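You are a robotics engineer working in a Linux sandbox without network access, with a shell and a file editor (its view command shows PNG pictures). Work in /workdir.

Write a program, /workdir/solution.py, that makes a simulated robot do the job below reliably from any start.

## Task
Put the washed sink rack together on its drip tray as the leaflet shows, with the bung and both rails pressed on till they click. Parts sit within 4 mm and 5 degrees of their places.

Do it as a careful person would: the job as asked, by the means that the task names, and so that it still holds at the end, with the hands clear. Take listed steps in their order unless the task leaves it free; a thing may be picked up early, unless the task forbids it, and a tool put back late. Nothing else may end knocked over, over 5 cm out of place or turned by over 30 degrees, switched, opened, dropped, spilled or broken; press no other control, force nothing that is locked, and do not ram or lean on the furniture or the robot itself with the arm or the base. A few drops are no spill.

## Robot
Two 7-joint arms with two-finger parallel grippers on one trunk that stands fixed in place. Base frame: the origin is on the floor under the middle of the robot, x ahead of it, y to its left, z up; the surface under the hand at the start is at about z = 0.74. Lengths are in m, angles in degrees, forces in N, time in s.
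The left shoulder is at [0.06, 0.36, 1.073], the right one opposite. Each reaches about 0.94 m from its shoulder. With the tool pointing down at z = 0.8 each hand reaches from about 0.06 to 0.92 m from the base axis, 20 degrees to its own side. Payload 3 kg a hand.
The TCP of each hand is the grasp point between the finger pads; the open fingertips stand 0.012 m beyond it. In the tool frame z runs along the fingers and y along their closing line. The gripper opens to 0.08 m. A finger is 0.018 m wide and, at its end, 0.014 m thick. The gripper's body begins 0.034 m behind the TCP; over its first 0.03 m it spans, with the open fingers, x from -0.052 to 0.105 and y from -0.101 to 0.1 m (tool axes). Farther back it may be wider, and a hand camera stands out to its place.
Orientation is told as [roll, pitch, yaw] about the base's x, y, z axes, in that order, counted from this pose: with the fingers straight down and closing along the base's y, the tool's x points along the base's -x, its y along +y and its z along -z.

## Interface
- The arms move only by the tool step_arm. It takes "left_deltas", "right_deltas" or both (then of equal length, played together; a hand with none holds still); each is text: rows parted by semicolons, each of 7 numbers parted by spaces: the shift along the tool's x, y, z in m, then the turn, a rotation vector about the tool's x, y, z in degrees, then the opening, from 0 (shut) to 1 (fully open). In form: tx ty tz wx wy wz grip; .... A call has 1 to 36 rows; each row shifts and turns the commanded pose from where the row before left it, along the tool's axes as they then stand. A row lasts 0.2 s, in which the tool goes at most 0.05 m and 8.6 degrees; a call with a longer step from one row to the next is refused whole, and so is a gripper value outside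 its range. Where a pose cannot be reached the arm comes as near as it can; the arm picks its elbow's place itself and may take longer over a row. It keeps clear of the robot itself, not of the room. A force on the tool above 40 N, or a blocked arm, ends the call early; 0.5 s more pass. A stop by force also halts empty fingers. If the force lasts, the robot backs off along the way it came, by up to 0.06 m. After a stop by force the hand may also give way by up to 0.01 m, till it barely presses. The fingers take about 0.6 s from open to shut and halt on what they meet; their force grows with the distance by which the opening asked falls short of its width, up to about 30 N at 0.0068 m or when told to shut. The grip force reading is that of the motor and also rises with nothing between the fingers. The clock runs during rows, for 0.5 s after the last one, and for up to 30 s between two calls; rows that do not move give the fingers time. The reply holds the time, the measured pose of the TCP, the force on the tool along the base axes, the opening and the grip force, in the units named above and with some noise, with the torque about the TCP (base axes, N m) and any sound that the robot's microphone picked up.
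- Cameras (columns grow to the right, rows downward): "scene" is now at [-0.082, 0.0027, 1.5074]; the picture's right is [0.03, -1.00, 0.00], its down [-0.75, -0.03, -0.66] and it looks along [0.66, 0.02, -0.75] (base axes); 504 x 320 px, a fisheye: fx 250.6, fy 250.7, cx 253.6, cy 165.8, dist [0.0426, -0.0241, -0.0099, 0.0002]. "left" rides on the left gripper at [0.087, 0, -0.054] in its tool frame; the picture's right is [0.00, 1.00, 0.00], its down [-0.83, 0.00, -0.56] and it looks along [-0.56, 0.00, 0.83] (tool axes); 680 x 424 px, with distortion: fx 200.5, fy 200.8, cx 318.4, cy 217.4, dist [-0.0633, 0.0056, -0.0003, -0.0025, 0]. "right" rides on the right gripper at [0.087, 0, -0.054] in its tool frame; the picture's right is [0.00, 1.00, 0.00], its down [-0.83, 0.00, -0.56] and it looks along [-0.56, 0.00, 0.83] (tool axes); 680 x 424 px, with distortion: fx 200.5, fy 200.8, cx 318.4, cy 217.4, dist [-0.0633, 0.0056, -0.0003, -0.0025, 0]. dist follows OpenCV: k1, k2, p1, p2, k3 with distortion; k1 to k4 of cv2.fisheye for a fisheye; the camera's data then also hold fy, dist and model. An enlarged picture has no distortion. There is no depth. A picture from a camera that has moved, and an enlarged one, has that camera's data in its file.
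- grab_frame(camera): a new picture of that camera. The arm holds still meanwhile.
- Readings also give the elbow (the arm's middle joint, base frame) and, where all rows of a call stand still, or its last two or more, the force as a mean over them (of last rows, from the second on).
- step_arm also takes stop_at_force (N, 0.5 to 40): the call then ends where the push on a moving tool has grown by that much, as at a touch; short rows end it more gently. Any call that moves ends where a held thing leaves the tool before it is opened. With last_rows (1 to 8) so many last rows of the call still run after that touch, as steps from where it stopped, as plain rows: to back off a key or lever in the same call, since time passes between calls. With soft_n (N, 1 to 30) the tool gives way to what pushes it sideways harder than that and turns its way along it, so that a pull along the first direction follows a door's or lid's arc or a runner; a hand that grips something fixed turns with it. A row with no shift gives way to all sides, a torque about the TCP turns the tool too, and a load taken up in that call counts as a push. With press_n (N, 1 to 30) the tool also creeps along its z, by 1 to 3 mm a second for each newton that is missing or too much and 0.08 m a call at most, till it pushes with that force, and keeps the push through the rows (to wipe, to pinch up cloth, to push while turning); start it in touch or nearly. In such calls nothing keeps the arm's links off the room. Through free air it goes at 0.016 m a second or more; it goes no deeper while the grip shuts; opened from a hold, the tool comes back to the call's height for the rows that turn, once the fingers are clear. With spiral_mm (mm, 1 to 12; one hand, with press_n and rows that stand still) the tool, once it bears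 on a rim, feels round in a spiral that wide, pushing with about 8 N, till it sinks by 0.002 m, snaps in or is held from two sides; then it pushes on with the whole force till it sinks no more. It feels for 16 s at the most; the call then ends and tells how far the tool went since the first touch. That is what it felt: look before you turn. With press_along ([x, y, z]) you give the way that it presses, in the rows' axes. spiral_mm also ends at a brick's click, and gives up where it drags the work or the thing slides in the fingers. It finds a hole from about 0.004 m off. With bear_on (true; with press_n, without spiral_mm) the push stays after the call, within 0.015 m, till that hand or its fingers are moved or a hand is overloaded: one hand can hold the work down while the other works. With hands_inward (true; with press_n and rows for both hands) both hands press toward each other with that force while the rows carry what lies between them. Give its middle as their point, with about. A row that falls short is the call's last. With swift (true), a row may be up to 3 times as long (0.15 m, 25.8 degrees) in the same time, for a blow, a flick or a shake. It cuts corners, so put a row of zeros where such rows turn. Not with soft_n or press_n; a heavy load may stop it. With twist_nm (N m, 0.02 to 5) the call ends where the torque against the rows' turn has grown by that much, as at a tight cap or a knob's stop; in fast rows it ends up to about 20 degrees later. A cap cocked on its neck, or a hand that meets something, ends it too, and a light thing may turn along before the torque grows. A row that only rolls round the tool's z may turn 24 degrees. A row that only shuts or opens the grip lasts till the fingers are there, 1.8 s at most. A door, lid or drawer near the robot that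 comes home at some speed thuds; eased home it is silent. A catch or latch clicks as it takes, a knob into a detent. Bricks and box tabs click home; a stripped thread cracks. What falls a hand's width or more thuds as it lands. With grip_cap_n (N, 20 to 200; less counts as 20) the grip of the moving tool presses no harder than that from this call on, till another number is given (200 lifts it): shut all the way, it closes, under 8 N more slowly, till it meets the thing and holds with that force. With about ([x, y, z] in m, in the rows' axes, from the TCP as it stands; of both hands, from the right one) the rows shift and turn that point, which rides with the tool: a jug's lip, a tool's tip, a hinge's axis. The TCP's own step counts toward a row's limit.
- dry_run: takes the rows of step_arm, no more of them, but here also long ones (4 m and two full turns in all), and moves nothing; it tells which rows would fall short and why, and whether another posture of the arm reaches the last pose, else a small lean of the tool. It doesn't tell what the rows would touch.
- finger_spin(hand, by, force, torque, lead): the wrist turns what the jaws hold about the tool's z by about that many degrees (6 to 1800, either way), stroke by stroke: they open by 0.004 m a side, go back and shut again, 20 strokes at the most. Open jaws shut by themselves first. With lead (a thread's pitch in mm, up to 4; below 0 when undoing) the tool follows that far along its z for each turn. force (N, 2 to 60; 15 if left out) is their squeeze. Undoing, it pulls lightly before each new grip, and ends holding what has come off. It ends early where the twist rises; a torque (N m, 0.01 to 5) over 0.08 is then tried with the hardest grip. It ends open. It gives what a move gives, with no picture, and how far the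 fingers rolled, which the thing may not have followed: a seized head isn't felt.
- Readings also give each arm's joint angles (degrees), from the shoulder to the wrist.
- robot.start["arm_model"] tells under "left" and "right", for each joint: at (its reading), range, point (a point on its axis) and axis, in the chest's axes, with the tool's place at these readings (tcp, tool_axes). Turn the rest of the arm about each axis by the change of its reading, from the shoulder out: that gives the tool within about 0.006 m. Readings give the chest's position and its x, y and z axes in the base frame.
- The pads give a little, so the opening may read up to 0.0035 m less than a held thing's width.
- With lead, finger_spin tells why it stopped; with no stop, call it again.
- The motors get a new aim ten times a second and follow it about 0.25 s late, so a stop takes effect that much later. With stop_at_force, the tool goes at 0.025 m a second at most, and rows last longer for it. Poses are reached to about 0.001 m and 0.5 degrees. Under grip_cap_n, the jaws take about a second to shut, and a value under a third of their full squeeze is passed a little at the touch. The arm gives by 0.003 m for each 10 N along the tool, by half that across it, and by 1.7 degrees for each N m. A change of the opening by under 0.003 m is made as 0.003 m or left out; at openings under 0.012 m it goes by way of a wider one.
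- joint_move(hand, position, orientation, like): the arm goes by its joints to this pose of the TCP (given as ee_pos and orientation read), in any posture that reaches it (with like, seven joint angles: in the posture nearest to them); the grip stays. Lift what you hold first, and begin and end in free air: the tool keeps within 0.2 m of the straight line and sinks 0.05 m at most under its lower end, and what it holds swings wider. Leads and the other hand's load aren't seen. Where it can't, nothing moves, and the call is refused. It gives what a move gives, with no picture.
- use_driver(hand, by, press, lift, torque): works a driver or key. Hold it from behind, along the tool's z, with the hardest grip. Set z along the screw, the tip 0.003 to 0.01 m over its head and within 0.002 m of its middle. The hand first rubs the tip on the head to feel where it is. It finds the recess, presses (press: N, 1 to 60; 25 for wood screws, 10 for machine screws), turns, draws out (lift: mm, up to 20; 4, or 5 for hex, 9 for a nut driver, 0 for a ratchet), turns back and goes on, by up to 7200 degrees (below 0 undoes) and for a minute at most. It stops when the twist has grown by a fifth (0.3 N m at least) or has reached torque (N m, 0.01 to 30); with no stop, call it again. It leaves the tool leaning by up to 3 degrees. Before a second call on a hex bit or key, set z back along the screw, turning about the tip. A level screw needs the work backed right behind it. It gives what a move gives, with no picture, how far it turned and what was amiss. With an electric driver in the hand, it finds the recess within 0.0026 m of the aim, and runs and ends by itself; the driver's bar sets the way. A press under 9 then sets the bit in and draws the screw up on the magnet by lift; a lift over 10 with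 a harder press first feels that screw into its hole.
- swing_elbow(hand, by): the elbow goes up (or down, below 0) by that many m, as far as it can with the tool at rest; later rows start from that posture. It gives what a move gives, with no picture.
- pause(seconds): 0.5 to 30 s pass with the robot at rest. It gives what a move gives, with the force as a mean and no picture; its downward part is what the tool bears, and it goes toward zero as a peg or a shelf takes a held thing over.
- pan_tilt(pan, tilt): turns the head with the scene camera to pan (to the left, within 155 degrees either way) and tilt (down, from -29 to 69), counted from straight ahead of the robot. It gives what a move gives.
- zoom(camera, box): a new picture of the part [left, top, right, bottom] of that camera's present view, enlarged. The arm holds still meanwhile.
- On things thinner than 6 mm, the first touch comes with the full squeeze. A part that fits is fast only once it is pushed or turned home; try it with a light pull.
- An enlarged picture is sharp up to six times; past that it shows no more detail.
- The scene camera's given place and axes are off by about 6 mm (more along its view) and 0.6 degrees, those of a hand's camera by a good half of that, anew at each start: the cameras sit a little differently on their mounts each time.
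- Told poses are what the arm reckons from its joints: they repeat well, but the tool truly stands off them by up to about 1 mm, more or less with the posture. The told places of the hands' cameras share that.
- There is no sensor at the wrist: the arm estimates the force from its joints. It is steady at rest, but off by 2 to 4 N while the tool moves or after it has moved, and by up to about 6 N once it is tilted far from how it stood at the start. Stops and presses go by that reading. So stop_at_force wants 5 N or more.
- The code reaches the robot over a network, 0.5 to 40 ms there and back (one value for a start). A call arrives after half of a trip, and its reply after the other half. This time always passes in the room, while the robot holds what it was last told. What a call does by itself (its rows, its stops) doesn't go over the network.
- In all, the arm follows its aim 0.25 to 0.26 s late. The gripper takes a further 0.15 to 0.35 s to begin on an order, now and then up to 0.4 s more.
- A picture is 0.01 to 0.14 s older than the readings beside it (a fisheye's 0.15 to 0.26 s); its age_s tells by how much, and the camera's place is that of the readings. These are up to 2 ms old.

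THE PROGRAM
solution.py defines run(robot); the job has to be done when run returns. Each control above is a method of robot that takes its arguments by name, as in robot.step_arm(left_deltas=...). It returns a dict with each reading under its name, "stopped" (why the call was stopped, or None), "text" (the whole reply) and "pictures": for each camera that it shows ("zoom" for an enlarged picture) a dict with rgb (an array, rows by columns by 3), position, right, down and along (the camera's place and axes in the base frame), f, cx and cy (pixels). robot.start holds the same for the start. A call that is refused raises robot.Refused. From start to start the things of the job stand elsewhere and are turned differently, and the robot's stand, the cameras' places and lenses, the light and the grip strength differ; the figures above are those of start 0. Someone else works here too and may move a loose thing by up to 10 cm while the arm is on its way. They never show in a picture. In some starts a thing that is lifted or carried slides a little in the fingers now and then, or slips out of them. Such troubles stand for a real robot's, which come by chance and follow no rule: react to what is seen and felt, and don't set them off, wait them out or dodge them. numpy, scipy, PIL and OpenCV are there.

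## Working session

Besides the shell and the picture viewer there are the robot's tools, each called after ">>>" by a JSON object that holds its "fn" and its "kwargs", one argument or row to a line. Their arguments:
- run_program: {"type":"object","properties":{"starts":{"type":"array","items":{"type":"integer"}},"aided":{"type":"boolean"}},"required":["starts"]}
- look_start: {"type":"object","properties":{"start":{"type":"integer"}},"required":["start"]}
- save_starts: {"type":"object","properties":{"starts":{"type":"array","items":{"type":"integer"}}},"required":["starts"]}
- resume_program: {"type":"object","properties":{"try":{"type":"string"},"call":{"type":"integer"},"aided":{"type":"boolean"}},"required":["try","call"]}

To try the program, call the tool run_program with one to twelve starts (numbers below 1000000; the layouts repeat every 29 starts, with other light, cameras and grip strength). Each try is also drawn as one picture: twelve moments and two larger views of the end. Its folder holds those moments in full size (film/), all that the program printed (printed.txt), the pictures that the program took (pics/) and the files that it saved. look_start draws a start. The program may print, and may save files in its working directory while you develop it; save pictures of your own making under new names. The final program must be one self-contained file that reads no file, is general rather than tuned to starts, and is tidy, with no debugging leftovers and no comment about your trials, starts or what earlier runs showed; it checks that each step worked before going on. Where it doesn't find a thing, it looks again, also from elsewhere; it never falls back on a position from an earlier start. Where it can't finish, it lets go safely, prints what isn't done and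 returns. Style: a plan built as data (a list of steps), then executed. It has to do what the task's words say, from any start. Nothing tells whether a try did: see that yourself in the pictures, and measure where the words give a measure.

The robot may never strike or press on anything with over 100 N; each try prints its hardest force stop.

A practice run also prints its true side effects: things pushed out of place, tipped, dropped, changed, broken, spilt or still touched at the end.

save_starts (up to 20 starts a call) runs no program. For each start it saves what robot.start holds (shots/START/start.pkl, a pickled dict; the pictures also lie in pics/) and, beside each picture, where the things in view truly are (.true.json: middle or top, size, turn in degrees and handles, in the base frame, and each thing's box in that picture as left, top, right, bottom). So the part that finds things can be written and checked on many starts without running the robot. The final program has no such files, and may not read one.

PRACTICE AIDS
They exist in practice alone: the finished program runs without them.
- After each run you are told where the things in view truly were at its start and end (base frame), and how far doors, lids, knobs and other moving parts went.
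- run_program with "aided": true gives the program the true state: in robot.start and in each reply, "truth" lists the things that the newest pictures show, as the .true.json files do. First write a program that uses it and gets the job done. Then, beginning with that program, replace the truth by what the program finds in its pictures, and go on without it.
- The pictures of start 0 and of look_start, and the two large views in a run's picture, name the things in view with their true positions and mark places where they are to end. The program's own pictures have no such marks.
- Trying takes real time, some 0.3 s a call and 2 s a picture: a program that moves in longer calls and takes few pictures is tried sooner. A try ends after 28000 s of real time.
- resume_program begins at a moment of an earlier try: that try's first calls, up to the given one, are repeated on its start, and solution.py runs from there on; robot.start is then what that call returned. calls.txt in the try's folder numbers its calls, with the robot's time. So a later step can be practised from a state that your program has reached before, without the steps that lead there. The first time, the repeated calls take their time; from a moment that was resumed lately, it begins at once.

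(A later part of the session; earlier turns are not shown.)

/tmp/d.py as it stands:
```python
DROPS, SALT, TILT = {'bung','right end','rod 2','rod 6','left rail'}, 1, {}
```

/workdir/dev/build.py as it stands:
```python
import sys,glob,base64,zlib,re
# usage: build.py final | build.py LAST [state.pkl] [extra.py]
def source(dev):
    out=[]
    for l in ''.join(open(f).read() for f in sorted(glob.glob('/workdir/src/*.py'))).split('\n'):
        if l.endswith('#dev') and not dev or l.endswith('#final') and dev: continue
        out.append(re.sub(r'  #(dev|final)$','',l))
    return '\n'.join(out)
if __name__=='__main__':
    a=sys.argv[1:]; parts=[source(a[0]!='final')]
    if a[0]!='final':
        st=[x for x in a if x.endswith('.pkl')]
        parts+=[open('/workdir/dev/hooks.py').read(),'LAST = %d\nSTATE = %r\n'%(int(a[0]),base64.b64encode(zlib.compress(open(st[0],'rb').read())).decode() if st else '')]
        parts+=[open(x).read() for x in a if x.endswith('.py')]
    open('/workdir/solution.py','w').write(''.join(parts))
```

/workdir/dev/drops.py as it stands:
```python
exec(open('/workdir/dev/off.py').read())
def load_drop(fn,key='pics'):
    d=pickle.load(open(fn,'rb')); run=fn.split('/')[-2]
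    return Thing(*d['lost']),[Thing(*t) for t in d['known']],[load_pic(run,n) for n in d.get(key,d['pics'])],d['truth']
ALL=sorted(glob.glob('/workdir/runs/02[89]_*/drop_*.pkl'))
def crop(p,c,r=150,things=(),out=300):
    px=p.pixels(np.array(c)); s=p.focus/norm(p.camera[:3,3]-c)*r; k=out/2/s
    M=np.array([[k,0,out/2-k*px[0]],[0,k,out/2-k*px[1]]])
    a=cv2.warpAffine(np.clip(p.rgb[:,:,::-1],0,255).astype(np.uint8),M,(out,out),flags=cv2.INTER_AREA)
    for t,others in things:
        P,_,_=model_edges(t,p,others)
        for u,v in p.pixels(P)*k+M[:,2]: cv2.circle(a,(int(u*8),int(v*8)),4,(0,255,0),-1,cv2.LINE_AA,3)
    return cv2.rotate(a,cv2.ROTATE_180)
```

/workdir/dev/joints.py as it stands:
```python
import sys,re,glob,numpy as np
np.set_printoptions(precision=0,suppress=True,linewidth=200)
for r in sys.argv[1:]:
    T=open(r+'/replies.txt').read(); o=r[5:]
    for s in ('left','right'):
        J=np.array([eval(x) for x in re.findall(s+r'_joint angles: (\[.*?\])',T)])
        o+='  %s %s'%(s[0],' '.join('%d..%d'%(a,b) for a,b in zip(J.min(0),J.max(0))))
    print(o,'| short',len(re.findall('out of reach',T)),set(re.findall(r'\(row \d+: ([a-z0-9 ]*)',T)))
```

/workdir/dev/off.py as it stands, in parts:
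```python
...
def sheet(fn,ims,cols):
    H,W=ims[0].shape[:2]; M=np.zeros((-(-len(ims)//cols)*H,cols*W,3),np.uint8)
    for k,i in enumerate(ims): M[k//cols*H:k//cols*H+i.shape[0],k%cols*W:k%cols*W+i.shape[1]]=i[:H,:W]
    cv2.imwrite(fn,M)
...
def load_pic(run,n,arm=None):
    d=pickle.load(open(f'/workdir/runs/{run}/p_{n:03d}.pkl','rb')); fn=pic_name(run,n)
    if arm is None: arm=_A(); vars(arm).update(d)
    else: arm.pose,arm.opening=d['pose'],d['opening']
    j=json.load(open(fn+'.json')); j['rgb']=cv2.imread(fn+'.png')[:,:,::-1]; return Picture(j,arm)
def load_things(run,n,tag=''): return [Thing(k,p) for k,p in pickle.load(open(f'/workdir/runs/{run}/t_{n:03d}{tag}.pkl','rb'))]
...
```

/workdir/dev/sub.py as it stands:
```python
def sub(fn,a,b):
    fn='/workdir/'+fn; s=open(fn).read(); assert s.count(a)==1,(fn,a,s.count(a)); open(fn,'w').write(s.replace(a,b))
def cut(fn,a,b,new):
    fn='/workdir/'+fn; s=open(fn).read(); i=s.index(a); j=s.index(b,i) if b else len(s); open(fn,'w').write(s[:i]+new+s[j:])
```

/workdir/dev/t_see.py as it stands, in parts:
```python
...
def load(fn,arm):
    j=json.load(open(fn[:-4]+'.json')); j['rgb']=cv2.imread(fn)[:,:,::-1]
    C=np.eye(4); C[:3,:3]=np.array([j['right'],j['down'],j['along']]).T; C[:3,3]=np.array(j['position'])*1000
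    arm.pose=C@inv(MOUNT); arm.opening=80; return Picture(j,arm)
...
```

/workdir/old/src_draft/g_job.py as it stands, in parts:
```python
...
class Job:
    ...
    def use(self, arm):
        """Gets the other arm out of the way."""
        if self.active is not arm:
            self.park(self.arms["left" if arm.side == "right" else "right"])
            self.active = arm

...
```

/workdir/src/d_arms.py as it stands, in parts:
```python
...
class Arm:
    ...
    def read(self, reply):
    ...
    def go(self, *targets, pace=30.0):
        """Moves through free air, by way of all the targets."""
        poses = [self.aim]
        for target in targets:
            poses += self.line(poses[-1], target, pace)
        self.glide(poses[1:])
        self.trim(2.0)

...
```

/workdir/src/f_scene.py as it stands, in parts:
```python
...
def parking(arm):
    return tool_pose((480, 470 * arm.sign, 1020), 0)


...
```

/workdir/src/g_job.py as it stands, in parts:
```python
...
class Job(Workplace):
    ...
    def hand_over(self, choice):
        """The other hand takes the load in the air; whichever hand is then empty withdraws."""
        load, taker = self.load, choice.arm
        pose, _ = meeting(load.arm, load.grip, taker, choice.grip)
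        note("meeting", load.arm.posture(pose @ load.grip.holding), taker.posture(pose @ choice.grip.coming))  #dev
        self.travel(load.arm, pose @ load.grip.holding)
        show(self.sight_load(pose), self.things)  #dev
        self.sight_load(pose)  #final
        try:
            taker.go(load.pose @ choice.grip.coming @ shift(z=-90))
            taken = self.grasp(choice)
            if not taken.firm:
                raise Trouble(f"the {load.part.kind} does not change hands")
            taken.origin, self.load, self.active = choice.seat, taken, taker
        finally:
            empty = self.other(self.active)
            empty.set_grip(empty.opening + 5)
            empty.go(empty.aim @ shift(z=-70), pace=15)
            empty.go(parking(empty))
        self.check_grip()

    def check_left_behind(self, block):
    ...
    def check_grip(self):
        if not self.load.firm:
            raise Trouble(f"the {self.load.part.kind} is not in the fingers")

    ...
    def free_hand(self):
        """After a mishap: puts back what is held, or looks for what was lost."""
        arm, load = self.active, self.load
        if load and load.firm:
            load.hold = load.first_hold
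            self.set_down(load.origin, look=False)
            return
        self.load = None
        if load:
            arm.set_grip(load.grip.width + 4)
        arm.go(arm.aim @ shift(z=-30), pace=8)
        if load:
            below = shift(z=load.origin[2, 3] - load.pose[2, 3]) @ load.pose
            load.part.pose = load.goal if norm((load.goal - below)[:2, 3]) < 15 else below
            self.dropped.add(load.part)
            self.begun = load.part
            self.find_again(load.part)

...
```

```bash
cd /workdir && rm -f /tmp/fallen_*; (timeout 550 python3 dev/t_fall.py 029 2>&1 | cut -c1-150 | head -70)
```

```text
29_start11/drop_00 bung 93 err [-0.8  0.8  0.1] tilt 89/90 7s | 102 err [-0.9  0.9  0.8] tilt 89/90
29_start11/drop_05 rod 65 err [ 3.7  2.  -0.5] tilt 75/105 7s | 66 err [ 3.7  1.9 -0.4] tilt 75/105
29_start11/drop_13 hoop 67 err [ -4.5 -15.2  -0.6] tilt 77/79 7s | 71 err [ -3.9 -14.3   3.8] tilt 85/79
29_start14/drop_00 bung 114 err [ 1.  -0.8  0.1] tilt 3/0 6s | 130 err [ 1.3 -0.5  0.4] tilt 3/0
29_start14/drop_05 rod 64 err [3.5 0.4 1.7] tilt 74/106 7s | 64 err [ 3.4 -0.2  1.5] tilt 74/106
29_start14/drop_13 hoop 67 err [-1.8 -3.2  0.1] tilt 89/90 7s | 76 err [-0.8 -1.3  0.7] tilt 89/90
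29_start16/drop_00 bung 108 err [-0.1  0.7 -0.5] tilt 3/0 7s | 110 err [ 0.3 -0.7  0.5] tilt 5/0
29_start16/drop_05 rod 73 err [2.6 0.3 0.6] tilt 90/90 11s | 74 err [2.7 0.3 0.7] tilt 89/90
29_start16/drop_13 hoop 56 err [-6.4 58.2  4.5] tilt 82/71 11s | 62 err [-4.6 55.2  5.8] tilt 84/71
29_start18/drop_00 bung 113 err [-0.2 -0.2  0.6] tilt 179/180 10s | 110 err [-0.1  0.   1.3] tilt 179/180
29_start18/drop_05 rod 70 err [-0.7 -0.1  0.1] tilt 88/92 9s | 71 err [-0.5  0.3  0.3] tilt 88/92
29_start18/drop_13 hoop 58 err [-1.7  2.7  0.2] tilt 90/90 7s | 61 err [-2.7  2.9  2.6] tilt 92/90
029_start3/drop_00 bung 110 err [ 0.6 -0.8  0.2] tilt 3/0 8s | 117 err [ 0.8 -0.1  0.8] tilt 5/0
029_start3/drop_05 rod 71 err [2.8 0.5 0.5] tilt 90/90 7s | 71 err [2.9 0.4 0.7] tilt 90/90
029_start3/drop_13 hoop 61 err [ 1.1 -0.5 -1.3] tilt 90/93 8s | 59 err [-1.1 -0.7 -1.6] tilt 89/93
029_start9/drop_00 bung 109 err [ 1.1 -0.   0.4] tilt 4/0 10s | 123 err [0.9 0.  1. ] tilt 2/0
029_start9/drop_05 rod 70 err [ 2.4 -0.8  0.2] tilt 98/82 13s | 69 err [ 2.6 -0.6 -0.3] tilt 97/82
029_start9/drop_13 hoop 58 err [-135.8   65.1  -12.5] tilt 93/180 12s | none [15. 15. 15. 15. 14. 14.]
```

```bash
cd /workdir && echo "DROPS, SALT, TILT = {'bung','right end','left end'}, 1, {}" > /tmp/d.py; python3 dev/build.py 3 dev/x_droptest.py /tmp/d.py
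```

```text
(no output)
```

>>> {"fn": "run_program", "kwargs": {
  "starts": [0,1,4],
  "aided": true
}}

```text
start 0: the program ran to its end; ended at 628 s after 226 calls; force stops 0; side effects: none; picture: runs/034_start0/film.png
truly, at the start (base frame, m): rack end middle [0.783, -0.142, 0.77], turned -88.0 degrees; rack end middle [0.785, -0.186, 0.77], turned 90.0 degrees; rack rod middle [0.691, 0.464, 0.759], turned 166.0 degrees; rack rod middle [0.722, 0.456, 0.759], turned 166.0 degrees; rack rod middle [0.753, 0.448, 0.759], turned 166.0 degrees; rack rod middle [0.784, 0.44, 0.759], turned 166.0 degrees; rack rod middle [0.815, 0.432, 0.759], turned 166.0 degrees; rack rod middle [0.846, 0.424, 0.759], turned 166.0 degrees; rack rod middle [0.877, 0.416, 0.759], turned 166.0 degrees; plate hoop middle [0.936, -0.243, 0.778], turned -83.0 degrees; plate hoop middle [0.941, -0.283, 0.778], turned -83.0 degrees; chopstick holder middle [0.743, -0.258, 0.785], turned -93.0 degrees; cross divider middle [0.717, -0.366, 0.792], turned -99.0 degrees; drain bung middle [0.589, -0.198, 0.752], turned -76.0 degrees; clamp rail middle [0.546, 0.204, 0.747], turned -3.0 degrees; clamp rail middle [0.608, 0.033, 0.747], turned 9.0 degrees
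truly, at the end (base frame, m): rack end middle [0.776, 0.02, 0.774], turned -90.0 degrees; rack end middle [0.776, 0.25, 0.774], turned 90.0 degrees; rack rod middle [0.691, 0.464, 0.759], turned 166.0 degrees; rack rod middle [0.722, 0.456, 0.759], turned 166.0 degrees; rack rod middle [0.753, 0.448, 0.759], turned 166.0 degrees; rack rod middle [0.784, 0.44, 0.759], turned 166.0 degrees; rack rod middle [0.815, 0.432, 0.759], turned 166.0 degrees; rack rod middle [0.846, 0.424, 0.759], turned 166.0 degrees; rack rod middle [0.877, 0.416, 0.759], turned 166.0 degrees; plate hoop middle [0.936, -0.243, 0.778], turned -83.0 degrees; plate hoop middle [0.941, -0.283, 0.778], turned -83.0 degrees; chopstick holder middle [0.743, -0.258, 0.785], turned -93.0 degrees; cross divider middle [0.717, -0.366, 0.792], turned -99.0 degrees; drain bung middle [0.682, -0.05, 0.757], turned -170.0 degrees; clamp rail middle [0.546, 0.204, 0.747], turned -3.0 degrees; clamp rail middle [0.608, 0.033, 0.747], turned 9.0 degrees
35 bung: let fall on purpose
79 bung: no hand can get at the bung
92 bung: no hand can get at the bung
105 bung: no hand can get at the bung
119 bung: no hand can get at the bung
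119 GIVEN UP the bung failed 5 times
132 right end: let fall on purpose
181 left end: let fall on purpose
226 real 624 placed 3

start 1: the program ran to its end; ended at 431 s after 180 calls; force stops 0; side effects: none; picture: runs/034_start1/film.png
truly, at the start (base frame, m): rack end middle [0.819, -0.124, 0.77], turned -83.0 degrees; rack end middle [0.777, -0.189, 0.77], turned 94.0 degrees; rack rod middle [0.715, 0.458, 0.759], turned -176.0 degrees; rack rod middle [0.746, 0.46, 0.759], turned -176.0 degrees; rack rod middle [0.778, 0.463, 0.759], turned -176.0 degrees; rack rod middle [0.81, 0.465, 0.759], turned -176.0 degrees; rack rod middle [0.842, 0.467, 0.759], turned -176.0 degrees; rack rod middle [0.874, 0.47, 0.759], turned -176.0 degrees; rack rod middle [0.906, 0.472, 0.759], turned -176.0 degrees; plate hoop middle [0.841, -0.303, 0.778], turned -87.0 degrees; plate hoop middle [0.843, -0.343, 0.778], turned -87.0 degrees; chopstick holder middle [0.593, -0.251, 0.785], turned -113.0 degrees; cross divider middle [0.585, -0.34, 0.792], turned -66.0 degrees; drain bung middle [0.711, -0.242, 0.752], turned -98.0 degrees; clamp rail middle [0.613, 0.265, 0.747], turned 0.0 degrees; clamp rail middle [0.557, 0.019, 0.747], turned -10.0 degrees
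truly, at the end (base frame, m): rack end middle [0.776, 0.021, 0.774], turned -90.0 degrees; rack end middle [0.777, 0.25, 0.774], turned 90.0 degrees; rack rod middle [0.715, 0.458, 0.759], turned -176.0 degrees; rack rod middle [0.746, 0.46, 0.759], turned -176.0 degrees; rack rod middle [0.778, 0.463, 0.759], turned -176.0 degrees; rack rod middle [0.81, 0.465, 0.759], turned -176.0 degrees; rack rod middle [0.842, 0.467, 0.759], turned -176.0 degrees; rack rod middle [0.874, 0.47, 0.759], turned -176.0 degrees; rack rod middle [0.906, 0.472, 0.759], turned -176.0 degrees; plate hoop middle [0.841, -0.303, 0.778], turned -87.0 degrees; plate hoop middle [0.843, -0.343, 0.778], turned -87.0 degrees; chopstick holder middle [0.593, -0.251, 0.785], turned -113.0 degrees; cross divider middle [0.585, -0.34, 0.792], turned -66.0 degrees; drain bung middle [0.716, -0.037, 0.76], turned -15.0 degrees; clamp rail middle [0.613, 0.265, 0.747], turned 0.0 degrees; clamp rail middle [0.557, 0.019, 0.747], turned -10.0 degrees
35 bung: let fall on purpose
95 right end: let fall on purpose
142 left end: let fall on purpose
180 real 401 placed 3

start 4: the program ran to its end; ended at 476 s after 201 calls; force stops 0; side effects: none; picture: runs/034_start4/film.png
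truly, at the start (base frame, m): rack end middle [0.841, -0.12, 0.77], turned -97.0 degrees; rack end middle [0.796, -0.179, 0.77], turned 90.0 degrees; rack rod middle [0.705, 0.442, 0.759], turned -170.0 degrees; rack rod middle [0.737, 0.447, 0.759], turned -170.0 degrees; rack rod middle [0.769, 0.452, 0.759], turned -170.0 degrees; rack rod middle [0.8, 0.458, 0.759], turned -170.0 degrees; rack rod middle [0.832, 0.463, 0.759], turned -170.0 degrees; rack rod middle [0.863, 0.469, 0.759], turned -170.0 degrees; rack rod middle [0.895, 0.474, 0.759], turned -170.0 degrees; plate hoop middle [0.834, -0.296, 0.778], turned -92.0 degrees; plate hoop middle [0.833, -0.336, 0.778], turned -92.0 degrees; chopstick holder middle [0.594, -0.269, 0.785], turned -116.0 degrees; cross divider middle [0.652, -0.363, 0.792], turned -83.0 degrees; drain bung middle [0.755, -0.232, 0.752], turned -56.0 degrees; clamp rail middle [0.561, 0.219, 0.747], turned 3.0 degrees; clamp rail middle [0.575, -0.015, 0.747], turned 12.0 degrees
truly, at the end (base frame, m): rack end middle [0.776, 0.016, 0.774], turned -90.0 degrees; rack end middle [0.776, 0.245, 0.774], turned 90.0 degrees; rack rod middle [0.705, 0.442, 0.759], turned -170.0 degrees; rack rod middle [0.737, 0.447, 0.759], turned -170.0 degrees; rack rod middle [0.769, 0.452, 0.759], turned -170.0 degrees; rack rod middle [0.8, 0.458, 0.759], turned -170.0 degrees; rack rod middle [0.832, 0.463, 0.759], turned -170.0 degrees; rack rod middle [0.863, 0.469, 0.759], turned -170.0 degrees; rack rod middle [0.895, 0.474, 0.759], turned -170.0 degrees; plate hoop middle [0.834, -0.296, 0.778], turned -92.0 degrees; plate hoop middle [0.833, -0.336, 0.778], turned -92.0 degrees; chopstick holder middle [0.594, -0.269, 0.785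], turned -116.0 degrees; cross divider middle [0.652, -0.363, 0.792], turned -83.0 degrees; drain bung middle [0.716, -0.041, 0.76], turned 150.0 degrees; clamp rail middle [0.561, 0.219, 0.747], turned 3.0 degrees; clamp rail middle [0.575, -0.015, 0.747], turned 12.0 degrees
35 bung: let fall on purpose
94 right end: let fall on purpose
144 left end: let fall on purpose
201 real 428 placed 3
```

```bash
cd /workdir && echo "DROPS, SALT, TILT = {'rod 1','right rail','left hoop','right hoop','holder','divider'}, 2, {}" > /tmp/d.py; python3 dev/build.py 16 dev/x_droptest.py /tmp/d.py
```

```text
(no output)
```

>>> {"fn": "run_program", "kwargs": {
  "starts": [2,6,8,12],
  "aided": true
}}

```text
start 2: the program ran to its end; ended at 1279 s after 587 calls; force stops 0; side effects: sr cup is still touched; picture: runs/035_start2/film.png
truly, at the start (base frame, m): rack end middle [0.776, -0.121, 0.77], turned -98.0 degrees; rack end middle [0.858, -0.207, 0.77], turned 86.0 degrees; rack rod middle [0.693, 0.475, 0.759], turned 169.0 degrees; rack rod middle [0.725, 0.469, 0.759], turned 169.0 degrees; rack rod middle [0.756, 0.463, 0.759], turned 169.0 degrees; rack rod middle [0.788, 0.457, 0.759], turned 169.0 degrees; rack rod middle [0.819, 0.451, 0.759], turned 169.0 degrees; rack rod middle [0.851, 0.445, 0.759], turned 169.0 degrees; rack rod middle [0.882, 0.439, 0.759], turned 169.0 degrees; plate hoop middle [0.841, -0.287, 0.778], turned -71.0 degrees; plate hoop middle [0.854, -0.325, 0.778], turned -71.0 degrees; chopstick holder middle [0.699, -0.202, 0.785], turned -96.0 degrees; cross divider middle [0.575, -0.262, 0.792], turned -68.0 degrees; drain bung middle [0.562, -0.188, 0.752], turned -115.0 degrees; clamp rail middle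 [0.6, 0.2, 0.747], turned -4.0 degrees; clamp rail middle [0.598, -0.044, 0.747], turned 14.0 degrees
truly, at the end (base frame, m): rack end middle [0.778, 0.017, 0.774], turned -90.0 degrees; rack end middle [0.779, 0.247, 0.774], turned 90.0 degrees; rack rod middle [0.857, 0.131, 0.788], turned 0.0 degrees; rack rod middle [0.831, 0.131, 0.788], turned 0.0 degrees; rack rod middle [0.805, 0.132, 0.788], turned 0.0 degrees; rack rod middle [0.779, 0.132, 0.788], turned 0.0 degrees; rack rod middle [0.753, 0.132, 0.788], turned 0.0 degrees; rack rod middle [0.727, 0.132, 0.788], turned 0.0 degrees; rack rod middle [0.7, 0.132, 0.788], turned 0.0 degrees; plate hoop middle [1.006, -0.267, 0.774], turned -84.0 degrees; plate hoop middle [0.779, 0.018, 0.828], turned -90.0 degrees; chopstick holder middle [0.804, -0.03, 0.915], turned 87.0 degrees; cross divider middle [0.575, -0.262, 0.792], turned -68.0 degrees; drain bung middle [0.718, -0.039, 0.76], turned 24.0 degrees; clamp rail middle [0.778, 0.017, 0.801], turned -90.0 degrees; clamp rail middle [0.779, 0.247, 0.801], turned 90.0 degrees
118 rod 1: let fall on purpose
309 right rail: let fall on purpose
360 left hoop: let fall on purpose
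392 left hoop: no hand can get at the hoop
405 left hoop: no hand can get at the hoop
414 left hoop: the hoop is not in the fingers
440 left hoop: no hand can get at the hoop
440 GIVEN UP the left hoop failed 5 times
453 right hoop: let fall on purpose
477 right hoop: the right arm was stopped: stopped in row 5 (right hand): the held thing left the tool; the commanded pose is now the measured one
538 holder: let fall on purpose
575 holder: the left arm does not get where it should
578 holder: the left arm does not get where it should
581 holder: the left arm does not get where it should
584 holder: the left arm does not get where it should
584 GIVEN UP the holder failed 5 times
587 e 1916, in free_hand
    self.set_down(load.origin, look=False)
    ~~~~~~~~~~~~~^^^^^^^^^^^^^^^^^^^^^^^^^
  File "solution.py", line 1721, in set_down
    self.travel(load.arm, shift(z=SAG + 15) @ load.tool_for(pose))
    ~~~~~~~~~~~^^^^^^^^^^^^^^^^^^^^^^^^^^^^^^^^^^^^^^^^^^^^^^^^^^^
  File "solution.py", line 1372, in travel
    arm.go(start, end, target, pace=25 if self.load else 40)
    ~~~~~~^^^^^^^^^^^^^^^^^^^^^^^^^^^^^^^^^^^^^^^^^^^^^^^^^^
  File "solution.py", line 950, in go
    self.trim(2.0)
    ~~~~~~~~~^^^^^
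  File "solution.py", line 965, in trim
    raise Trouble(f"the {self.side} arm does not get where it should")
<run_path>.Trouble: the left arm does not get where it should

587 real 1243 placed 14

start 6: the program ran to its end; ended at 1406 s after 637 calls; force stops 0; side effects: none; picture: runs/035_start6/film.png
truly, at the start (base frame, m): rack end middle [0.746, -0.122, 0.77], turned -95.0 degrees; rack end middle [0.814, -0.193, 0.77], turned 93.0 degrees; rack rod middle [0.714, 0.443, 0.759], turned 175.0 degrees; rack rod middle [0.746, 0.441, 0.759], turned 175.0 degrees; rack rod middle [0.778, 0.438, 0.759], turned 175.0 degrees; rack rod middle [0.81, 0.435, 0.759], turned 175.0 degrees; rack rod middle [0.842, 0.432, 0.759], turned 175.0 degrees; rack rod middle [0.874, 0.429, 0.759], turned 175.0 degrees; rack rod middle [0.905, 0.426, 0.759], turned 175.0 degrees; plate hoop middle [0.859, -0.292, 0.778], turned -114.0 degrees; plate hoop middle [0.843, -0.329, 0.778], turned -114.0 degrees; chopstick holder middle [0.696, -0.262, 0.785], turned -100.0 degrees; cross divider middle [0.624, -0.352, 0.792], turned -109.0 degrees; drain bung middle [0.605, -0.185, 0.752], turned -95.0 degrees; clamp rail middle [0.586, 0.258, 0.747], turned -13.0 degrees; clamp rail middle [0.579, 0.037, 0.747], turned 1.0 degrees
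truly, at the end (base frame, m): rack end middle [0.768, 0.02, 0.774], turned -90.0 degrees; rack end middle [0.769, 0.25, 0.774], turned 89.0 degrees; rack rod middle [0.846, 0.134, 0.788], turned 180.0 degrees; rack rod middle [0.82, 0.134, 0.788], turned 0.0 degrees; rack rod middle [0.794, 0.134, 0.788], turned 0.0 degrees; rack rod middle [0.768, 0.135, 0.788], turned 0.0 degrees; rack rod middle [0.742, 0.134, 0.788], turned 0.0 degrees; rack rod middle [0.716, 0.134, 0.788], turned 0.0 degrees; rack rod middle [0.69, 0.135, 0.788], turned 0.0 degrees; plate hoop middle [0.768, 0.02, 0.828], turned -90.0 degrees; plate hoop middle [0.843, -0.329, 0.778], turned -113.0 degrees; chopstick holder middle [0.813, -0.037, 0.789], turned -90.0 degrees; cross divider middle [0.765, -0.116, 0.763], turned 142.0 degrees; drain bung middle [0.708, -0.037, 0.76], turned -95.0 degrees; clamp rail middle [0.768, 0.02, 0.801], turned -90.0 degrees; clamp rail middle [0.769, 0.25, 0.801], turned 89.0 degrees
119 rod 1: let fall on purpose
323 right rail: let fall on purpose
375 left hoop: let fall on purpose
409 left hoop: no hand can get at the hoop
418 left hoop: the hoop is not in the fingers
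440 left hoop: the hoop is not in the fingers
462 left hoop: the hoop is not in the fingers
462 GIVEN UP the left hoop failed 5 times
489 right hoop: let fall on purpose
512 right hoop: the hoop is not in the fingers
534 right hoop: the hoop is not in the fingers
592 holder: let fall on purpose
637 ^^^^^^^^^
  File "solution.py", line 949, in go
    self.glide(poses[1:])
    ~~~~~~~~~~^^^^^^^^^^^
  File "solution.py", line 2044, in _drop_glide
    arm.follow((poses[k:k + 1] or poses[-1:]) * 4); arm.set_grip(0)
    ~~~~~~~~~~^^^^^^^^^^^^^^^^^^^^^^^^^^^^^^^^^^^^
  File "solution.py", line 923, in follow
    reply = self.robot.step_arm(**{self.side + "_deltas": ";".join(rows)}, **options)
  File "solution.py", line 1994, in g
    r = f(**k)
           ~~~~~~~~~~~~^^
Refused: row 1 steps farther than a row can; nothing moved

637 real 1339 placed 15

start 8: the program ran to its end; ended at 1072 s after 512 calls; force stops 0; side effects: sr hoop0 is still touched; picture: runs/035_start8/film.png
truly, at the start (base frame, m): rack end middle [0.796, -0.135, 0.77], turned -92.0 degrees; rack end middle [0.793, -0.199, 0.77], turned 90.0 degrees; rack rod middle [0.734, 0.446, 0.759], turned -178.0 degrees; rack rod middle [0.766, 0.447, 0.759], turned -178.0 degrees; rack rod middle [0.798, 0.448, 0.759], turned -178.0 degrees; rack rod middle [0.83, 0.449, 0.759], turned -178.0 degrees; rack rod middle [0.862, 0.45, 0.759], turned -178.0 degrees; rack rod middle [0.894, 0.45, 0.759], turned -178.0 degrees; rack rod middle [0.926, 0.451, 0.759], turned -178.0 degrees; plate hoop middle [0.833, -0.271, 0.778], turned -112.0 degrees; plate hoop middle [0.818, -0.308, 0.778], turned -112.0 degrees; chopstick holder middle [0.608, -0.246, 0.785], turned -106.0 degrees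; cross divider middle [0.61, -0.331, 0.792], turned -74.0 degrees; drain bung middle [0.696, -0.243, 0.752], turned -102.0 degrees; clamp rail middle [0.592, 0.201, 0.747], turned 1.0 degrees; clamp rail middle [0.606, -0.041, 0.747], turned -6.0 degrees
truly, at the end (base frame, m): rack end middle [0.769, 0.023, 0.774], turned -89.0 degrees; rack end middle [0.765, 0.253, 0.774], turned 91.0 degrees; rack rod middle [0.844, 0.139, 0.788], turned 1.0 degrees; rack rod middle [0.819, 0.139, 0.788], turned 1.0 degrees; rack rod middle [0.793, 0.138, 0.788], turned 1.0 degrees; rack rod middle [0.767, 0.138, 0.788], turned 1.0 degrees; rack rod middle [0.741, 0.137, 0.788], turned 1.0 degrees; rack rod middle [0.715, 0.137, 0.788], turned -179.0 degrees; rack rod middle [0.689, 0.136, 0.788], turned 1.0 degrees; plate hoop middle [0.746, 0.025, 0.965], turned -89.0 degrees; plate hoop middle [0.764, 0.253, 0.828], turned -89.0 degrees; chopstick holder middle [0.559, -0.49, 0.785], turned -106.0 degrees; cross divider middle [0.61, -0.331, 0.792], turned -74.0 degrees; drain bung middle [0.71, -0.035, 0.76], turned -121.0 degrees; clamp rail middle [0.769, 0.023, 0.801], turned -89.0 degrees; clamp rail middle [0.765, 0.253, 0.801], turned 91.0 degrees
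134 rod 1: let fall on purpose
328 right rail: let fall on purpose
378 left hoop: let fall on purpose
405 left hoop: no hand can get at the hoop
455 right hoop: let fall on purpose
481 right hoop: no hand can get at the hoop
503 right hoop: the left arm does not get where it should
506 right hoop: the left arm does not get where it should
509 right hoop: the left arm does not get where it should
509 GIVEN UP the right hoop failed 5 times
512 e 1916, in free_hand
    self.set_down(load.origin, look=False)
    ~~~~~~~~~~~~~^^^^^^^^^^^^^^^^^^^^^^^^^
  File "solution.py", line 1721, in set_down
    self.travel(load.arm, shift(z=SAG + 15) @ load.tool_for(pose))
    ~~~~~~~~~~~^^^^^^^^^^^^^^^^^^^^^^^^^^^^^^^^^^^^^^^^^^^^^^^^^^^
  File "solution.py", line 1372, in travel
    arm.go(start, end, target, pace=25 if self.load else 40)
    ~~~~~~^^^^^^^^^^^^^^^^^^^^^^^^^^^^^^^^^^^^^^^^^^^^^^^^^^
  File "solution.py", line 950, in go
    self.trim(2.0)
    ~~~~~~~~~^^^^^
  File "solution.py", line 965, in trim
    raise Trouble(f"the {self.side} arm does not get where it should")
<run_path>.Trouble: the left arm does not get where it should

512 real 1062 placed 13

start 12: the program ran to its end; ended at 912 s after 393 calls; force stops 0; side effects: none; picture: runs/035_start12/film.png
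truly, at the start (base frame, m): rack end middle [0.776, -0.137, 0.77], turned -92.0 degrees; rack end middle [0.778, -0.182, 0.77], turned 89.0 degrees; rack rod middle [0.567, 0.453, 0.759], turned -177.0 degrees; rack rod middle [0.599, 0.455, 0.759], turned -177.0 degrees; rack rod middle [0.631, 0.456, 0.759], turned -177.0 degrees; rack rod middle [0.663, 0.458, 0.759], turned -177.0 degrees; rack rod middle [0.694, 0.459, 0.759], turned -177.0 degrees; rack rod middle [0.726, 0.461, 0.759], turned -177.0 degrees; rack rod middle [0.758, 0.462, 0.759], turned -177.0 degrees; plate hoop middle [0.917, -0.266, 0.778], turned -104.0 degrees; plate hoop middle [0.907, -0.305, 0.778], turned -104.0 degrees; chopstick holder middle [0.756, -0.246, 0.785], turned -83.0 degrees; cross divider middle [0.605, -0.291, 0.792], turned -49.0 degrees; drain bung middle [0.633, -0.159, 0.752], turned -64.0 degrees; clamp rail middle [0.549, 0.179, 0.747], turned 1.0 degrees; clamp rail middle [0.633, 0.098, 0.747], turned 0.0 degrees
truly, at the end (base frame, m): rack end middle [0.775, 0.021, 0.774], turned -91.0 degrees; rack end middle [0.777, 0.251, 0.774], turned 89.0 degrees; rack rod middle [0.854, 0.135, 0.788], turned 179.0 degrees; rack rod middle [0.828, 0.135, 0.788], turned -1.0 degrees; rack rod middle [0.802, 0.135, 0.788], turned 0.0 degrees; rack rod middle [0.776, 0.135, 0.788], turned 0.0 degrees; rack rod middle [0.75, 0.135, 0.788], turned -1.0 degrees; rack rod middle [0.724, 0.136, 0.788], turned 0.0 degrees; rack rod middle [0.698, 0.136, 0.788], turned -1.0 degrees; plate hoop middle [0.917, -0.266, 0.778], turned -104.0 degrees; plate hoop middle [0.907, -0.305, 0.778], turned -104.0 degrees; chopstick holder middle [0.679, -0.431, 0.785], turned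 -83.0 degrees; cross divider middle [0.605, -0.291, 0.792], turned -49.0 degrees; drain bung middle [0.714, -0.035, 0.761], turned 5.0 degrees; clamp rail middle [0.777, 0.251, 0.801], turned 89.0 degrees; clamp rail middle [0.752, -0.008, 0.769], turned -82.0 degrees
135 rod 1: let fall on purpose
324 right rail: the hand met something on its way to the rail
338 right rail: let fall on purpose
367 right rail: no hand can get at the rail
380 right rail: no hand can get at the rail
393 right rail: no hand can get at the rail
393 GIVEN UP the right rail failed 5 times
393 _dump(job, i); note('==', PLAN[i].name); job.do(PLAN[i])
                                             ~~~~~~^^^^^^^^^
  File "solution.py", line 2052, in _drop_do
    try: _do(job, step)
         ~~~^^^^^^^^^^^
  File "solution.py", line 1934, in do
    seat = self.fetch(step)
  File "solution.py", line 1774, in fetch
    stages = self.stages(step.kind)
  File "solution.py", line 1800, in stages
    return self.seats(HOOP_RELAY) if "right hoop" not in self.placed else []
           ~~~~~~~~~~^^^^^^^^^^^^
  File "solution.py", line 1576, in seats
    return [self.placed[step.base].pose @ step.place @ turn for turn in ALIKE[step.kind]]
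            ~~~~~~~~~~~^^^^^^^^^^^
KeyError: 'right rail'

393 real 936 placed 12
```

```bash
cd /workdir && python3 dev/joints.py runs/035*; for s in 2:536:578 8:478:506; do IFS=: read a b c <<< $s; echo == $a; awk -v b=$b -v c=$c '$1+0>=b && $1+0<=c' runs/035_start$a/notes.txt | grep -v 'sees\|offer\|rack\|  fallen' | cut -c1-170; grep -A1 "^$((c-3)) " runs/035_start$a/replies.txt | grep -o 'left_ee_pos.\{60\}\|left_joint.\{60\}\|out of reach.\{120\}'; done
```

```text
035_start12  l -28..99 -16..70 -117..25 58..154 -24..59 -24..73 -114..100  r -13..33 -16..74 -17..34 47..144 -34..7 25..74 -154..75 | short 0 set()
035_start2  l -52..163 -93..71 -103..48 44..160 -80..69 -26..77 -181..75  r -142..33 -17..83 -27..129 31..144 -44..132 13..79 -154..82 | short 15 {'joint 1 at its end '}
035_start6  l -51..49 -17..72 -45..52 48..144 -83..85 -18..75 -144..79  r -140..38 -16..72 -25..127 46..144 -26..38 4..75 -164..76 | short 0 set()
035_start8  l -30..164 -78..85 -96..27 37..144 -75..86 -14..87 -154..77  r -139..40 -18..81 -33..126 44..144 -36..69 11..79 -127..75 | short 12 {'joint 1 at its end '}
== 2
538 !! holder: let fall on purpose
540 LOST holder [ 780.8 -100.4  740. ]
552 take holder right 7.4 [ 0. 14. 25.] [ 74.4 -14.5   3.9   0. ] [-90.3 105.   -0.6   0. ]
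557 before take [-0.6  0.2  0.1 -0.  -0.  -0. ] 0.91 114
560 gripped 69.6 [ 0.7 -0.2  0.7 -0.1  0.1 -0. ] [-0.3  0.6 -0.5]
561 meeting [572.9   5.6 987.3 -38.3  75.9 -35.    0. ] [ 531.6   51.2  963.6 -141.7  -75.9  -35.     0. ]
564 in hand [-0.2 -0.2  0.1  0.1  0.2 -0.1] 0.79 160
569 gripped 2.6 [-0.5  0.4 -0.3 -0.1 -0.3  0.1] [-0.8  0.9 -1.6]
575 !! holder: the left arm does not get where it should
578 !! holder: the left arm does not get where it should
left_ee_pos: [0.7645, -0.0323, 0.9616] left_orientation: [7.2, -28.9, -
left_joint angles: [163.6, -85.2, -91.7, 67.1, -68.2, 65.4, -48.3] lef
out of reach, approached as far as the arm can: row 1 (row 1: joint 1 at its end (1 is at the shoulder); short by 0.005 m and 0.0 de
== 8
481 !! right hoop: no hand can get at the hoop
482 take hoop right 2.3 [39.  -4.8 23.7] [96.9 21.6 -6.2  0. ] [ 91.  105.    1.8  -0. ]
487 before take [-1.   2.1 -6.3 -0.   0.3 -0. ] 0.67 138
490 gripped 4.6 [-0.8  0.1  0.4  0.1  0.1 -0.1] [-0.2 -0.1 -0.8]
491 meeting [ 632.9   15.9 1007.7   97.4   52.9  -10.5    0. ] [ 590.4   48.4 1015.9   -7.4  -52.9  -10.5    0. ]
493 in hand [-3.7  0.   3.4  0.4  5.4  0. ] 0.93 130
497 gripped 5.2 [-1.1  0.1  0.8 -0.3  0.2 -0.2] [0.6 2.  0.2]
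503 !! right hoop: the left arm does not get where it should
506 !! right hoop: the left arm does not get where it should
left_ee_pos: [0.7417, 0.0201, 1.0071] left_orientation: [-9.7, -1.2, -0
left_joint angles: [164.1, -74.4, -93.2, 66.3, -69.2, 85.2, 49.9] left
out of reach, approached as far as the arm can: row 1 (row 1: joint 1 at its end (1 is at the shoulder); short by 0.004 m and 0.0 de
```

```bash
cd /workdir && python3 - <<'E'
exec(open('/workdir/dev/sub.py').read())
sub('src/g_job.py','''            empty.go(parking(empty))
        self.check_grip()
''','''            for arm in (empty, self.active):
                arm.go(parking(arm))
        self.use(taker)
        self.check_grip()
''')
sub('src/g_job.py','''            load.hold = load.first_hold
''','''            load.hold = load.first_hold
            self.use(arm)
''')
E
for s in 6:375:560 2:360:440; do IFS=: read a b c <<< $s; echo == $a; awk -v b=$b -v c=$c '$1+0>=b && $1+0<=c' runs/035_start$a/notes.txt | grep -v 'sees\|offer\|rack\|search\|LOST' | cut -c1-130; done
```

```text
== 6
375 !! left hoop: let fall on purpose
384   fallen hoop [812.3 -36.1 759.5] [0.2 1.  0.1] [23. 19. 18. 18. 17. 17.] 0.37
403   fallen hoop [814.9 -45.  761. ] [0.  1.  0.1] [52. 50. 49. 47. 47. 46.] 0.29
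409   fallen hoop [813.9 -34.6 760.6] [ 0. -1.  0.] [57. 56. 56. 55. 55. 55.] 0.27
409 !! left hoop: no hand can get at the hoop
410 take hoop right 10.4 [39. -9. 40.] [97.4 -1.6  0.9  0. ] [-89.2  90.    1.3  -0. ]
415 before take [-6.9 -0.2  3.5 -0.1  6.1 -0.2] 0.55 188
418 gripped 0.0 [-0.   0.3  0.6 -0.  -0.2  0. ] [ 0.1 -0.2 -0.3]
418 !! left hoop: the hoop is not in the fingers
426   fallen hoop [812.7 -42.  759.9] [0. 1. 0.] [50. 50. 49. 49. 49. 49.] 0.27
432   fallen hoop [815.3 -37.3 759.9] [ 0. -1.  0.] [57. 56. 56. 55. 55. 52.] 0.25
432 take hoop right 12.3 [39. -9. 40.] [96.4 -2.1  0.   0. ] [-89.2  90.    1.3  -0. ]
437 before take [-5.9 -0.4  0.1 -0.   5.5 -0.2] 0.53 188
440 gripped 0.0 [ 0.   0.4 -0.3  0.2 -0.1 -0. ] [-0.  -0.8  0.5]
440 !! left hoop: the hoop is not in the fingers
448   fallen hoop [810.  -42.2 759.7] [0. 1. 0.] [50. 50. 49. 49. 48. 48.] 0.29
454   fallen hoop [813.  -33.8 759.9] [ 0. -1.  0.] [58. 56. 56. 56. 55. 55.] 0.26
454 take hoop right 12.7 [39. -9. 40.] [96.3 -2.1 -0.1  0. ] [-89.5  90.    0.8  -0. ]
459 before take [-5.6  0.2  3.8 -0.   5.8 -0.2] 0.5 188
462 gripped 0.0 [-0.9  0.7 -0.5 -0.1 -0.1  0.1] [ 0.1 -0.8 -0.7]
462 !! left hoop: the hoop is not in the fingers
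462 !! GIVEN UP the left hoop failed 5 times
470   fallen hoop [808.5 -38.2 759.8] [ 0. -1.  0.] [50. 50. 50. 49. 49. 49.] 0.28
476   fallen hoop [810.3 -35.8 760.1] [ 0. -1.  0.] [58. 56. 56. 56. 56. 55.] 0.24
476 == right hoop
476 take hoop right 1.0 [-0.6  0.  61. ] [156.4  -3.2  -7.3   0. ] [179.9  -0.   -8.    0. ]
481 before take [-0.1  0.2 -0.   0.  -0.   0.4] 0.67 123
484 gripped 5.3 [ 0.  -1.6  0.1 -0.1 -0.1 -0. ] [-0.4  0.5  0.8]
486 block 0.8 0.89 0.93
489 !! right hoop: let fall on purpose
497   fallen hoop [819.3 -52.7 765.8] [0. 1. 0.] [52. 49. 48. 47. 47. 47.] 0.44
504   fallen hoop [818.3 -53.7 765.5] [0. 1. 0.] [61. 59. 59. 56. 56. 54.] 0.41
504 take hoop right 4.6 [39.  9. 25.] [73.3  1.8  1.4 -0. ] [-90.1 -90.    0.1   0. ]
509 before take [ 2.7 -0.6 -1.2  0.   0.9  0. ] 0.61 204
512 gripped 0.0 [-0.2 -0.7 -0.   0.3 -0.2  0.1] [ 0.6 -1.  -0.5]
512 !! right hoop: the hoop is not in the fingers
520   fallen hoop [821.2 -54.3 763.1] [0.  1.  0.1] [52. 51. 47. 47. 45. 45.] 0.44
526   fallen hoop [822.3 -55.6 765.1] [0. 1. 0.] [66. 64. 63. 61. 61. 60.] 0.42
526 take hoop right 4.6 [39.  9. 25.] [66.2  2.7  1.5 -0. ] [-90.1 -90.    0.2   0. ]
531 before take [ 1.6 -0.3 -2.5  0.1  1.9  0.1] 0.64 210
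534 gripped 0.0 [-0.6 -0.8  0.6  0.1  0.   0.2] [ 0.6 -0.2 -1.2]
534 !! right hoop: the hoop is not in the fingers
542   fallen hoop [824.2 -54.  765.4] [-0.1  1.  -0. ] [57. 56. 51. 51. 48. 46.] 0.44
548   fallen hoop [823.9 -53.2 766.7] [-0.1  1.  -0.1] [69. 68. 68. 66. 65. 64.] 0.43
548 take hoop right 12.8 [39.   8.7  7.7] [68.8  7.3 -8.3  0. ] [ 89.9 105.   -0.2   0. ]
553 before take [ 1.9 -3.4  1.2 -0.   0.2 -0. ] 0.62 196
556 gripped 4.4 [-0.6 -0.6  1.1  0.4 -0.1  0. ] [ 0.1 -0.8 -1.1]
557 meeting [559.3   0.8 981.1  97.4  52.9 -10.5   0. ] [ 590.4   48.4 1015.9   -7.4  -52.9  -10.5    0. ]
560 in hand [-2.9  0.4 11.4 -3.6  5.1 -0. ] 0.44 119
== 2
360 !! left hoop: let fall on purpose
368   fallen hoop [825.9 -49.7 760. ] [ 0.2 -1.  -0.2] [36. 36. 35. 34. 34. 34.] 0.35
386   fallen hoop [822.8 -49.6 758.9] [0.  1.  0.1] [50. 49. 49. 49. 48. 48.] 0.3
392   fallen hoop [822.5 -42.3 758.4] [-0.  -1.   0.1] [65. 64. 63. 63. 63. 63.] 0.24
392 !! left hoop: no hand can get at the hoop
399   fallen hoop [819.1 -38.1 758.7] [ 0. -1. -0.] [54. 53. 52. 52. 52. 52.] 0.28
405   fallen hoop [821.4 -40.4 758.7] [-0. -1.  0.] [64. 62. 62. 61. 61. 60.] 0.26
405 !! left hoop: no hand can get at the hoop
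406 take hoop right 12.6 [39. -9. 40.] [97.5 -0.3 -0.3  0. ] [-90.4  90.   -0.6   0. ]
411 before take [-7.5 -0.4  0.5  0.   6.9 -0. ] 0.52 158
414 gripped 0.0 [ 0.3 -1.3 -0.9  0.  -0.  -0.1] [0.8 0.2 0.9]
414 !! left hoop: the hoop is not in the fingers
422   fallen hoop [819.  -47.5 760.9] [-0.  1.  0.] [56. 55. 54. 54. 53. 53.] 0.26
428   fallen hoop [822.9 -38.6 759.2] [-0. -1.  0.] [64. 63. 62. 62. 62. 61.] 0.29
434   fallen hoop [819.  -39.8 759.9] [ 0.1 -1.  -0. ] [55. 55. 55. 54. 54. 54.] 0.26
440   fallen hoop [823.5 -40.1 760. ] [ 0. -1.  0.] [64. 63. 63. 63. 62. 62.] 0.27
440 !! left hoop: no hand can get at the hoop
440 !! GIVEN UP the left hoop failed 5 times
440 == right hoop
440 take hoop right 1.0 [ 0.6  0.  61. ] [18.9  2.6 -7.6  0. ] [-0.3 -0.  -8.   0. ]
```

```bash
cd /workdir && cat > /tmp/t2.py <<'E'
exec(open('/workdir/dev/drops.py').read())
ims=[]
for run,n,c,r in (('035_start6',384,(815,-40,760),170),('035_start6',409,(815,-40,760),75),('035_start6',504,(818,-50,760),75),('035_start2',368,(822,-45,760),170),('035_start2',392,(822,-45,760),75),('035_start12',None,None,0)):
    if n is None:
        n=sorted(int(f[-7:-4]) for f in glob.glob(f'runs/{run}/o_*.jpg'))[-1]; c=(752,-8,769); r=130
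    T=load_things(run,n); p=load_pic(run,n)
    ims.append(crop(p,c,r,[(T[-1],T)] if r<140 else [],380))
sheet('/tmp/m.png',ims,3)
E
python3 /tmp/t2.py
```

```text
(no output)
```

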